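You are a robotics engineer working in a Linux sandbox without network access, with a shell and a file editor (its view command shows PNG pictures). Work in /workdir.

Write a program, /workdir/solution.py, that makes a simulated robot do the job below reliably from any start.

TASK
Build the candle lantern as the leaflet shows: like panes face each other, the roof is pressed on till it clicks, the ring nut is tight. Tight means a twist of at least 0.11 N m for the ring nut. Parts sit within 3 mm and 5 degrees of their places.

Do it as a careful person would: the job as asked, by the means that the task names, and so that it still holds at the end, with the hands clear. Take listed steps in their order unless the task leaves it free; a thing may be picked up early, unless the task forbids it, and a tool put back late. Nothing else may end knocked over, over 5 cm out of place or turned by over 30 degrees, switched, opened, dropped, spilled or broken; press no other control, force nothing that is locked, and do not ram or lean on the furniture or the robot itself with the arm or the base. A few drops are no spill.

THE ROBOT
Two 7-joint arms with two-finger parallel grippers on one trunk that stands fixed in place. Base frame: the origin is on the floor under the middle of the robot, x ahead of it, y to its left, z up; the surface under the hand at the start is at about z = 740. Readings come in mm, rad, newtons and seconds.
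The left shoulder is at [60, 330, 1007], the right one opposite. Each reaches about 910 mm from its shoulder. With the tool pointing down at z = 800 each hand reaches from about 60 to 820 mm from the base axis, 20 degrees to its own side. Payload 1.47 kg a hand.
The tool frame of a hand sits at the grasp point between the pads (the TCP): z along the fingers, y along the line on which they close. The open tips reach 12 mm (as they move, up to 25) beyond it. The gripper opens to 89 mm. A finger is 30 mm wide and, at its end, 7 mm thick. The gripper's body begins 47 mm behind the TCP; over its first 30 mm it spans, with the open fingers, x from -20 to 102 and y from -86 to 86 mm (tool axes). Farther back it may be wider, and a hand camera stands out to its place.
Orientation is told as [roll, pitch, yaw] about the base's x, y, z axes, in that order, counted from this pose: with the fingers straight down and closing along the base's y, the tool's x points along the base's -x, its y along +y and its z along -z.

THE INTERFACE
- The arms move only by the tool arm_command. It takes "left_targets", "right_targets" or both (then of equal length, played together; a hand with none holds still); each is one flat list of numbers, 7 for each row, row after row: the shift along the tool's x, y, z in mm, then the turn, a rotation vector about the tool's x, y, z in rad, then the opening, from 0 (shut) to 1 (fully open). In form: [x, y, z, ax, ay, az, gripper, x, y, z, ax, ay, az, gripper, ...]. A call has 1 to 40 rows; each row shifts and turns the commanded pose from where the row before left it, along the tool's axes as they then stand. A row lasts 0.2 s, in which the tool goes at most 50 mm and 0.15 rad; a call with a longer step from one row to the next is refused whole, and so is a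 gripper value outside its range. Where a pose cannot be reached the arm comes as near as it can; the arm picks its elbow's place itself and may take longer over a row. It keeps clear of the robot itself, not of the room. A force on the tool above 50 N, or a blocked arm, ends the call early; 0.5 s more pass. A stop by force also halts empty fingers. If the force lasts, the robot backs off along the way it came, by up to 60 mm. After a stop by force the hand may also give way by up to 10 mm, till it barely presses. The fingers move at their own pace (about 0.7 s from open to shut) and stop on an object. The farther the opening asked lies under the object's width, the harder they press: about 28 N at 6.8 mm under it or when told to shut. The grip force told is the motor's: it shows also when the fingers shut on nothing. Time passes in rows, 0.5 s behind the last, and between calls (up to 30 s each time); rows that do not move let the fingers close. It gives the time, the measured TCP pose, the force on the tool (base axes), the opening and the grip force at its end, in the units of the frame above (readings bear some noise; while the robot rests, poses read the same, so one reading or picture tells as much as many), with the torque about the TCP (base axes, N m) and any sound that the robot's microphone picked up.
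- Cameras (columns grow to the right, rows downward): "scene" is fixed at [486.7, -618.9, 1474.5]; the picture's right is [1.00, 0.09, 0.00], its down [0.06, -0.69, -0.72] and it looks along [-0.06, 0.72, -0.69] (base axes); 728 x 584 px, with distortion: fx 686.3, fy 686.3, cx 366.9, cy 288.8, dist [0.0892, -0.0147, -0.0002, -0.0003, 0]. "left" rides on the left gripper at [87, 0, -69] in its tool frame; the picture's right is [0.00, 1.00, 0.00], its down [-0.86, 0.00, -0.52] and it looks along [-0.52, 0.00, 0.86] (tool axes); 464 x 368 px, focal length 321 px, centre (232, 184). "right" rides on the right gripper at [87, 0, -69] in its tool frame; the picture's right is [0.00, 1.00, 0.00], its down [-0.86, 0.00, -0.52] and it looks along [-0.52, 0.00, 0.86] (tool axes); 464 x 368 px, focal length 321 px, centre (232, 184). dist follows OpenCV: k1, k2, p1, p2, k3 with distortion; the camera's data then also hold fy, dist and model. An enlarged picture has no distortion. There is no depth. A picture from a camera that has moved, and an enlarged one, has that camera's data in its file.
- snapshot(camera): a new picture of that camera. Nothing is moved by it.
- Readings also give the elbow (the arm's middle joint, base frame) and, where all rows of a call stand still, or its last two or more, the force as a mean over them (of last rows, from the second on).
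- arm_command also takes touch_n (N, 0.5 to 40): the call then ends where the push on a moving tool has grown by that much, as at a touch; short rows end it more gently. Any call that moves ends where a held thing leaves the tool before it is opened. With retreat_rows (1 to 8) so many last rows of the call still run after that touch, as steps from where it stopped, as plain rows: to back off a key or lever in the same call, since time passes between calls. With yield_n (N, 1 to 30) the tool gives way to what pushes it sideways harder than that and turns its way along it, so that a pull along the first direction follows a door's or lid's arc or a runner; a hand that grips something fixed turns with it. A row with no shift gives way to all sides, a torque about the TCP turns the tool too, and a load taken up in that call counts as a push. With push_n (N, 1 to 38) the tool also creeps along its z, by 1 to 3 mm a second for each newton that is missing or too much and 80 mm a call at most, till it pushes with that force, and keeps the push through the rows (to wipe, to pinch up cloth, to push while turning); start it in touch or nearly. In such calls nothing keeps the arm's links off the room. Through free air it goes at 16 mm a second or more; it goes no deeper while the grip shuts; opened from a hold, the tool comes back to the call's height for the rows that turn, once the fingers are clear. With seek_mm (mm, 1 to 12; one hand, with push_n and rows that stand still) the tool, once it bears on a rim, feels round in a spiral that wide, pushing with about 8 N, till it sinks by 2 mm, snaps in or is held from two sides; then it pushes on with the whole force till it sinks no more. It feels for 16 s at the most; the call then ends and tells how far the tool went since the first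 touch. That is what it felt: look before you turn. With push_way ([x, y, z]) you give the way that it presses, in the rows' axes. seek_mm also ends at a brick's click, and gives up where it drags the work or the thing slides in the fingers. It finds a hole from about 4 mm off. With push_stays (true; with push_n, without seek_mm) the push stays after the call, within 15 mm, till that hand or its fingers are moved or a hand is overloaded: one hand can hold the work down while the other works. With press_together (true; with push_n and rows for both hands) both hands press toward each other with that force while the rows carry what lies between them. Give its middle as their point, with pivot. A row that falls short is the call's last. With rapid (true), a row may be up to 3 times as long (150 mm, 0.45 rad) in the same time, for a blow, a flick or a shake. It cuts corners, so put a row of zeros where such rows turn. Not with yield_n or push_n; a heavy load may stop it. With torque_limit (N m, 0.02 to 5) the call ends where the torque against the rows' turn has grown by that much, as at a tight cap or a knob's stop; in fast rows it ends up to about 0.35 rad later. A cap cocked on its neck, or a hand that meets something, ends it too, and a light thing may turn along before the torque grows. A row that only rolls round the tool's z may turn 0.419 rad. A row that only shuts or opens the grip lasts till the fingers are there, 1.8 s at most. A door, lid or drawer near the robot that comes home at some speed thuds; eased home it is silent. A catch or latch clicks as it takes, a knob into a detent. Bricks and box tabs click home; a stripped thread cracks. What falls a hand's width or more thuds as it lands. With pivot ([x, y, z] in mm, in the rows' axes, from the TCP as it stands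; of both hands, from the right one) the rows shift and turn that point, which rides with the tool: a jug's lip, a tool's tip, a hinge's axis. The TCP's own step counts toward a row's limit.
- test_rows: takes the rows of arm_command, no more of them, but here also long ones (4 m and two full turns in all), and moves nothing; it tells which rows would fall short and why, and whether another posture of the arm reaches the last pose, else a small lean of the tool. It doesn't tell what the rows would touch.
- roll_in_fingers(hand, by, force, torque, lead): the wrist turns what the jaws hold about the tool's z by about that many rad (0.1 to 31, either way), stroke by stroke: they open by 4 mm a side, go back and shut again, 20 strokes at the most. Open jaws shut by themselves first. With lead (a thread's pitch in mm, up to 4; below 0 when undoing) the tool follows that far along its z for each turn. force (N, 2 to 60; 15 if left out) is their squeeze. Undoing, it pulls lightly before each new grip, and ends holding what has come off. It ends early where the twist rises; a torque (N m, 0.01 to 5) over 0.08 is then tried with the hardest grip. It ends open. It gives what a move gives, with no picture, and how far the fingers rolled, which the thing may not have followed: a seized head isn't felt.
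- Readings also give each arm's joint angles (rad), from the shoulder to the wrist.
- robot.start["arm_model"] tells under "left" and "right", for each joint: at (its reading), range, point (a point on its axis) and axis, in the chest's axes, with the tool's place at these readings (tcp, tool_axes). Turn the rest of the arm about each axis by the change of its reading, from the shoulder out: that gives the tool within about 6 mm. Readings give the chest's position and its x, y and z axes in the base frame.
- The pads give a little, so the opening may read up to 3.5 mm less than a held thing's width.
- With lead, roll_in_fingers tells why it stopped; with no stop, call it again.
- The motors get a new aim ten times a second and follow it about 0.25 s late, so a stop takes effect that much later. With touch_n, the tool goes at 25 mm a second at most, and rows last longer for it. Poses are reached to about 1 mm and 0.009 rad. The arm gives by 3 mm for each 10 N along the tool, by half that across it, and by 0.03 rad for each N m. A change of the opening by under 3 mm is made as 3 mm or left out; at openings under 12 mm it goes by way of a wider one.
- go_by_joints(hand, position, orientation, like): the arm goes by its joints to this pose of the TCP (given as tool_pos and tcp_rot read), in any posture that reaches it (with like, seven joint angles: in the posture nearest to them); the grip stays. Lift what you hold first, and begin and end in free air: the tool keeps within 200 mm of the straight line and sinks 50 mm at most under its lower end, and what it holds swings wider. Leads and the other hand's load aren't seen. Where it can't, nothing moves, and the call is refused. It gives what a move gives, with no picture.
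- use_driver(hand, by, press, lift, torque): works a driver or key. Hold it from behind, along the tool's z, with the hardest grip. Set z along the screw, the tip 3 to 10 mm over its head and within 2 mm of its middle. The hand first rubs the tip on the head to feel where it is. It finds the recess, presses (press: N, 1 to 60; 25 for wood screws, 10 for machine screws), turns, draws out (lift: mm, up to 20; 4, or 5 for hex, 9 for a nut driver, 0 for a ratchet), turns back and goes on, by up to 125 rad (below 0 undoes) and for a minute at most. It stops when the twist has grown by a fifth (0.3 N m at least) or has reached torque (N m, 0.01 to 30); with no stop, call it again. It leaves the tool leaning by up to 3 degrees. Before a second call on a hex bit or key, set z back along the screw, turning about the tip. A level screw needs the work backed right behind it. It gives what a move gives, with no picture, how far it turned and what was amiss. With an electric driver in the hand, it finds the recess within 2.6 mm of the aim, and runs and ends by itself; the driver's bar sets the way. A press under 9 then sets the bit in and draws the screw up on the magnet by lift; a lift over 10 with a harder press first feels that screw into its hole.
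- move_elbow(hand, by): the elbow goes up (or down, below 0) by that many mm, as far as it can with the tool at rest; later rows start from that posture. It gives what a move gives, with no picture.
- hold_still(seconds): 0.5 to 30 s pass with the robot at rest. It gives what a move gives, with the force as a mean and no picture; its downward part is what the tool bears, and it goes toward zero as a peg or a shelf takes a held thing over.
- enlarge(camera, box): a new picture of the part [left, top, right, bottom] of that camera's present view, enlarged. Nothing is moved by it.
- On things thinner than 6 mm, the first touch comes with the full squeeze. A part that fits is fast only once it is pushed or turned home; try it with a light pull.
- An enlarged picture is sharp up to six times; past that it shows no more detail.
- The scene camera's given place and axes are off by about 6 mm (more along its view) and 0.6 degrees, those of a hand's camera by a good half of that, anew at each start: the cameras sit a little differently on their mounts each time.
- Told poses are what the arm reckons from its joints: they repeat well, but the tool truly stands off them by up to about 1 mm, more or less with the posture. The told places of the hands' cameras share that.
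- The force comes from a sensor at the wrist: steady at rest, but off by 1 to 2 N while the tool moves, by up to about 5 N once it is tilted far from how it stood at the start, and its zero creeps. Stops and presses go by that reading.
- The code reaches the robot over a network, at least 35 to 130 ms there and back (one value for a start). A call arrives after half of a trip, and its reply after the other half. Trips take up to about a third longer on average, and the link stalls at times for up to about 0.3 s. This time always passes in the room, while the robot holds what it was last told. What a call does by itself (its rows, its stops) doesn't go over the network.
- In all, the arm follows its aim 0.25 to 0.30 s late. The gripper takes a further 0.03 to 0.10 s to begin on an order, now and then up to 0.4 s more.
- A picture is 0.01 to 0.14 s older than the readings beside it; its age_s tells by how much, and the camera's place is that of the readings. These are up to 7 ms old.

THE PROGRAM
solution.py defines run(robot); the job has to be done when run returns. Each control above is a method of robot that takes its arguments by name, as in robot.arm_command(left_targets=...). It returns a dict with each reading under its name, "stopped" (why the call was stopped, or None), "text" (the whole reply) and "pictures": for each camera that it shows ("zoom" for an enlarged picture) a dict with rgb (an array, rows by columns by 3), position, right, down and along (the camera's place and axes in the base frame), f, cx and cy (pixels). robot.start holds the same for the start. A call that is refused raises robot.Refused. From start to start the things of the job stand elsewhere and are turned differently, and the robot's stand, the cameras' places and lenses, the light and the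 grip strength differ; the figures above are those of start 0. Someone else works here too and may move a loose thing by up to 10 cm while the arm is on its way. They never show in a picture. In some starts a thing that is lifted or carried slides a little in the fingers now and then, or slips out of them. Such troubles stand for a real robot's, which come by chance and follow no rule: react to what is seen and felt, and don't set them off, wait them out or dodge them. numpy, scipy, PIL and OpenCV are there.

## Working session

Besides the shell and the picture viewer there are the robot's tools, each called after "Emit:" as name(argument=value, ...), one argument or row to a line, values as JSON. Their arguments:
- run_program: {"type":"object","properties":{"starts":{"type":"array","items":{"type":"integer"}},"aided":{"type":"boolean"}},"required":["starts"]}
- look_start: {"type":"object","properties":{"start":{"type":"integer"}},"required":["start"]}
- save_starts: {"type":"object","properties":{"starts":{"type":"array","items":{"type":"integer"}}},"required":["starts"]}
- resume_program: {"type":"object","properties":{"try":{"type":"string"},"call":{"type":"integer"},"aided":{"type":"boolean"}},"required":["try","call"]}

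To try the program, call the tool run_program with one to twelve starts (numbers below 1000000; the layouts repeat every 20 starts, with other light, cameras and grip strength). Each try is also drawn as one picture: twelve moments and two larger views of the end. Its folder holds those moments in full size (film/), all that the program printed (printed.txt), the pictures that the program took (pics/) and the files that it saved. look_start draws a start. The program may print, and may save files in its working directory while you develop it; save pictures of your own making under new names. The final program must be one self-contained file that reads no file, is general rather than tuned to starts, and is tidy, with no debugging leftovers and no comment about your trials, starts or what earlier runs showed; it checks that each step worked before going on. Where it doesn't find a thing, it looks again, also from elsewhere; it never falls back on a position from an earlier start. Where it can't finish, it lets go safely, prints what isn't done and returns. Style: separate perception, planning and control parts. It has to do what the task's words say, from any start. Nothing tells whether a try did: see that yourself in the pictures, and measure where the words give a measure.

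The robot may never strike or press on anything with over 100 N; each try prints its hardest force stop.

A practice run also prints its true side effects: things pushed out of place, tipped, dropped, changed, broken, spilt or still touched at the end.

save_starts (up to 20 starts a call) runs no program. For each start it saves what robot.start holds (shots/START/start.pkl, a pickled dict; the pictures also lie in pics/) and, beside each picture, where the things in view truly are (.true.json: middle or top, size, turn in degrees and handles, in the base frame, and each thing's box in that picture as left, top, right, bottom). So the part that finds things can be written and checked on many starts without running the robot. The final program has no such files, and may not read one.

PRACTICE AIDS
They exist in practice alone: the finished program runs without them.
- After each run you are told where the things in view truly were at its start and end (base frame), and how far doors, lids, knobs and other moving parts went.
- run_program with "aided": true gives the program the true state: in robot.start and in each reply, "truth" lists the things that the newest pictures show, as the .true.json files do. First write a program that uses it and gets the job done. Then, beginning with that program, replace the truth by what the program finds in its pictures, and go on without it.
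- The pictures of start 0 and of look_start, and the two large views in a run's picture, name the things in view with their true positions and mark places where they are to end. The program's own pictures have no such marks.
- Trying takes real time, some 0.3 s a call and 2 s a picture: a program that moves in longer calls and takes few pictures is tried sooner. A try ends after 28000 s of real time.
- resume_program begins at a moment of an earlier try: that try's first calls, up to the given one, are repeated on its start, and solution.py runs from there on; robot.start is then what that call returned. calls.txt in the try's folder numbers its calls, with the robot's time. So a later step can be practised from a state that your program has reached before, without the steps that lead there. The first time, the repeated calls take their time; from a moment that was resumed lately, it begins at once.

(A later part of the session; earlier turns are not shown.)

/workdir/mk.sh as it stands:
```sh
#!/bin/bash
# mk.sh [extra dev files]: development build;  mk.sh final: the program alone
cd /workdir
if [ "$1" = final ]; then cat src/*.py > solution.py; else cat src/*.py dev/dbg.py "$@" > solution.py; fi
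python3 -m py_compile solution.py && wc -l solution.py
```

Emit:
resume_program(
  try="055_start999996",
  call=371,
  aided=true,
)

```text
start 999996: the program ran to its end; ended at 632 s after 7 calls; force stops 0; side effects: none; picture: runs/063_start999996/film.png
truly, at the start (base frame, mm): lantern frame middle [553.0, -12.0, 794.0], turned -70.0 degrees; votive cup middle [407.0, -162.0, 754.0], turned 113.0 degrees; votive candle middle [394.0, 140.0, 767.0], turned -56.0 degrees; orange glass pane middle [474.0, 238.0, 792.0], turned 0.0 degrees; green glass pane middle [474.0, 134.0, 792.0], turned 0.0 degrees; orange glass pane middle [474.0, 186.0, 792.0], turned 0.0 degrees; green glass pane middle [474.0, 82.0, 792.0], turned 0.0 degrees; copper cowl middle [358.0, 50.0, 746.0], turned 21.0 degrees; lantern roof middle [559.0, -230.0, 778.0], turned 108.0 degrees; ring nut middle [313.0, -261.0, 748.0], turned -34.0 degrees; leaflet middle [756.0, -138.0, 873.0], turned -89.0 degrees
truly, at the end (base frame, mm): lantern frame middle [553.0, -13.0, 794.0], turned -73.0 degrees; green glass pane middle [540.0, 32.0, 798.0], turned 17.0 degrees; copper cowl middle [553.0, -13.0, 902.0], turned -38.0 degrees; lantern roof middle [553.0, -13.0, 878.0], turned 107.0 degrees; ring nut middle [553.0, -13.0, 930.0], turned 150.0 degrees
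10 things; green (540, 32, 798) 17/0; green (567, -57, 798) 17/0; orange (509, -26, 798) 107/0; orange (597, 1, 798) 107/0; candle (554, -13, 776) -40/0; cup (554, -13, 760) 175/0
```

```bash
cd /workdir && ./mk.sh final && cmp solution.py old/final_a.py && cmp solution.py runs/055_start2012/solution.py && echo "restored, same as tried"
```

```text
1989 solution.py
restored, same as tried
```

```bash
cd /workdir && cmp solution.py runs/055_start2012/solution.py && cmp solution.py runs/051_start2000/solution.py && echo "same as tried" && python3 -m py_compile solution.py && grep -nE "^(import|from) |\bopen\(|pickle|truth|LOG" solution.py; grep -h "Looking again" runs/051_*/printed.txt runs/055_*/printed.txt | sort | uniq -c; grep -l "Looking again" runs/051_*/printed.txt runs/055_*/printed.txt | wc -l; grep -h "tightened" runs/051_*/printed.txt runs/055_*/printed.txt | sort | uniq -c; grep -l "The lantern is built" runs/051_*/printed.txt runs/055_*/printed.txt | wc -l
```

```text
same as tried
5:import itertools
6:from collections import namedtuple
7:from functools import cache, cached_property
9:import cv2
10:import numpy as np
11:from scipy.spatial import ConvexHull
12:from scipy.spatial.transform import Rotation
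      1 Looking again, as the fingers closed to 13.3 mm, not on the nut.
      1 Looking again, as the fingers closed to 35.5 mm, not on the roof.
      6 Looking again, as the part slipped out of the fingers.
      1 Looking again, as the roof is not seen where it was.
8
      6 The ring nut is tightened to 0.22 N m.
      5 The ring nut is tightened to 0.23 N m.
      5 The ring nut is tightened to 0.24 N m.
      4 The ring nut is tightened to 0.25 N m.
      3 The ring nut is tightened to 0.26 N m.
      1 The ring nut is tightened to 0.28 N m.
24
```

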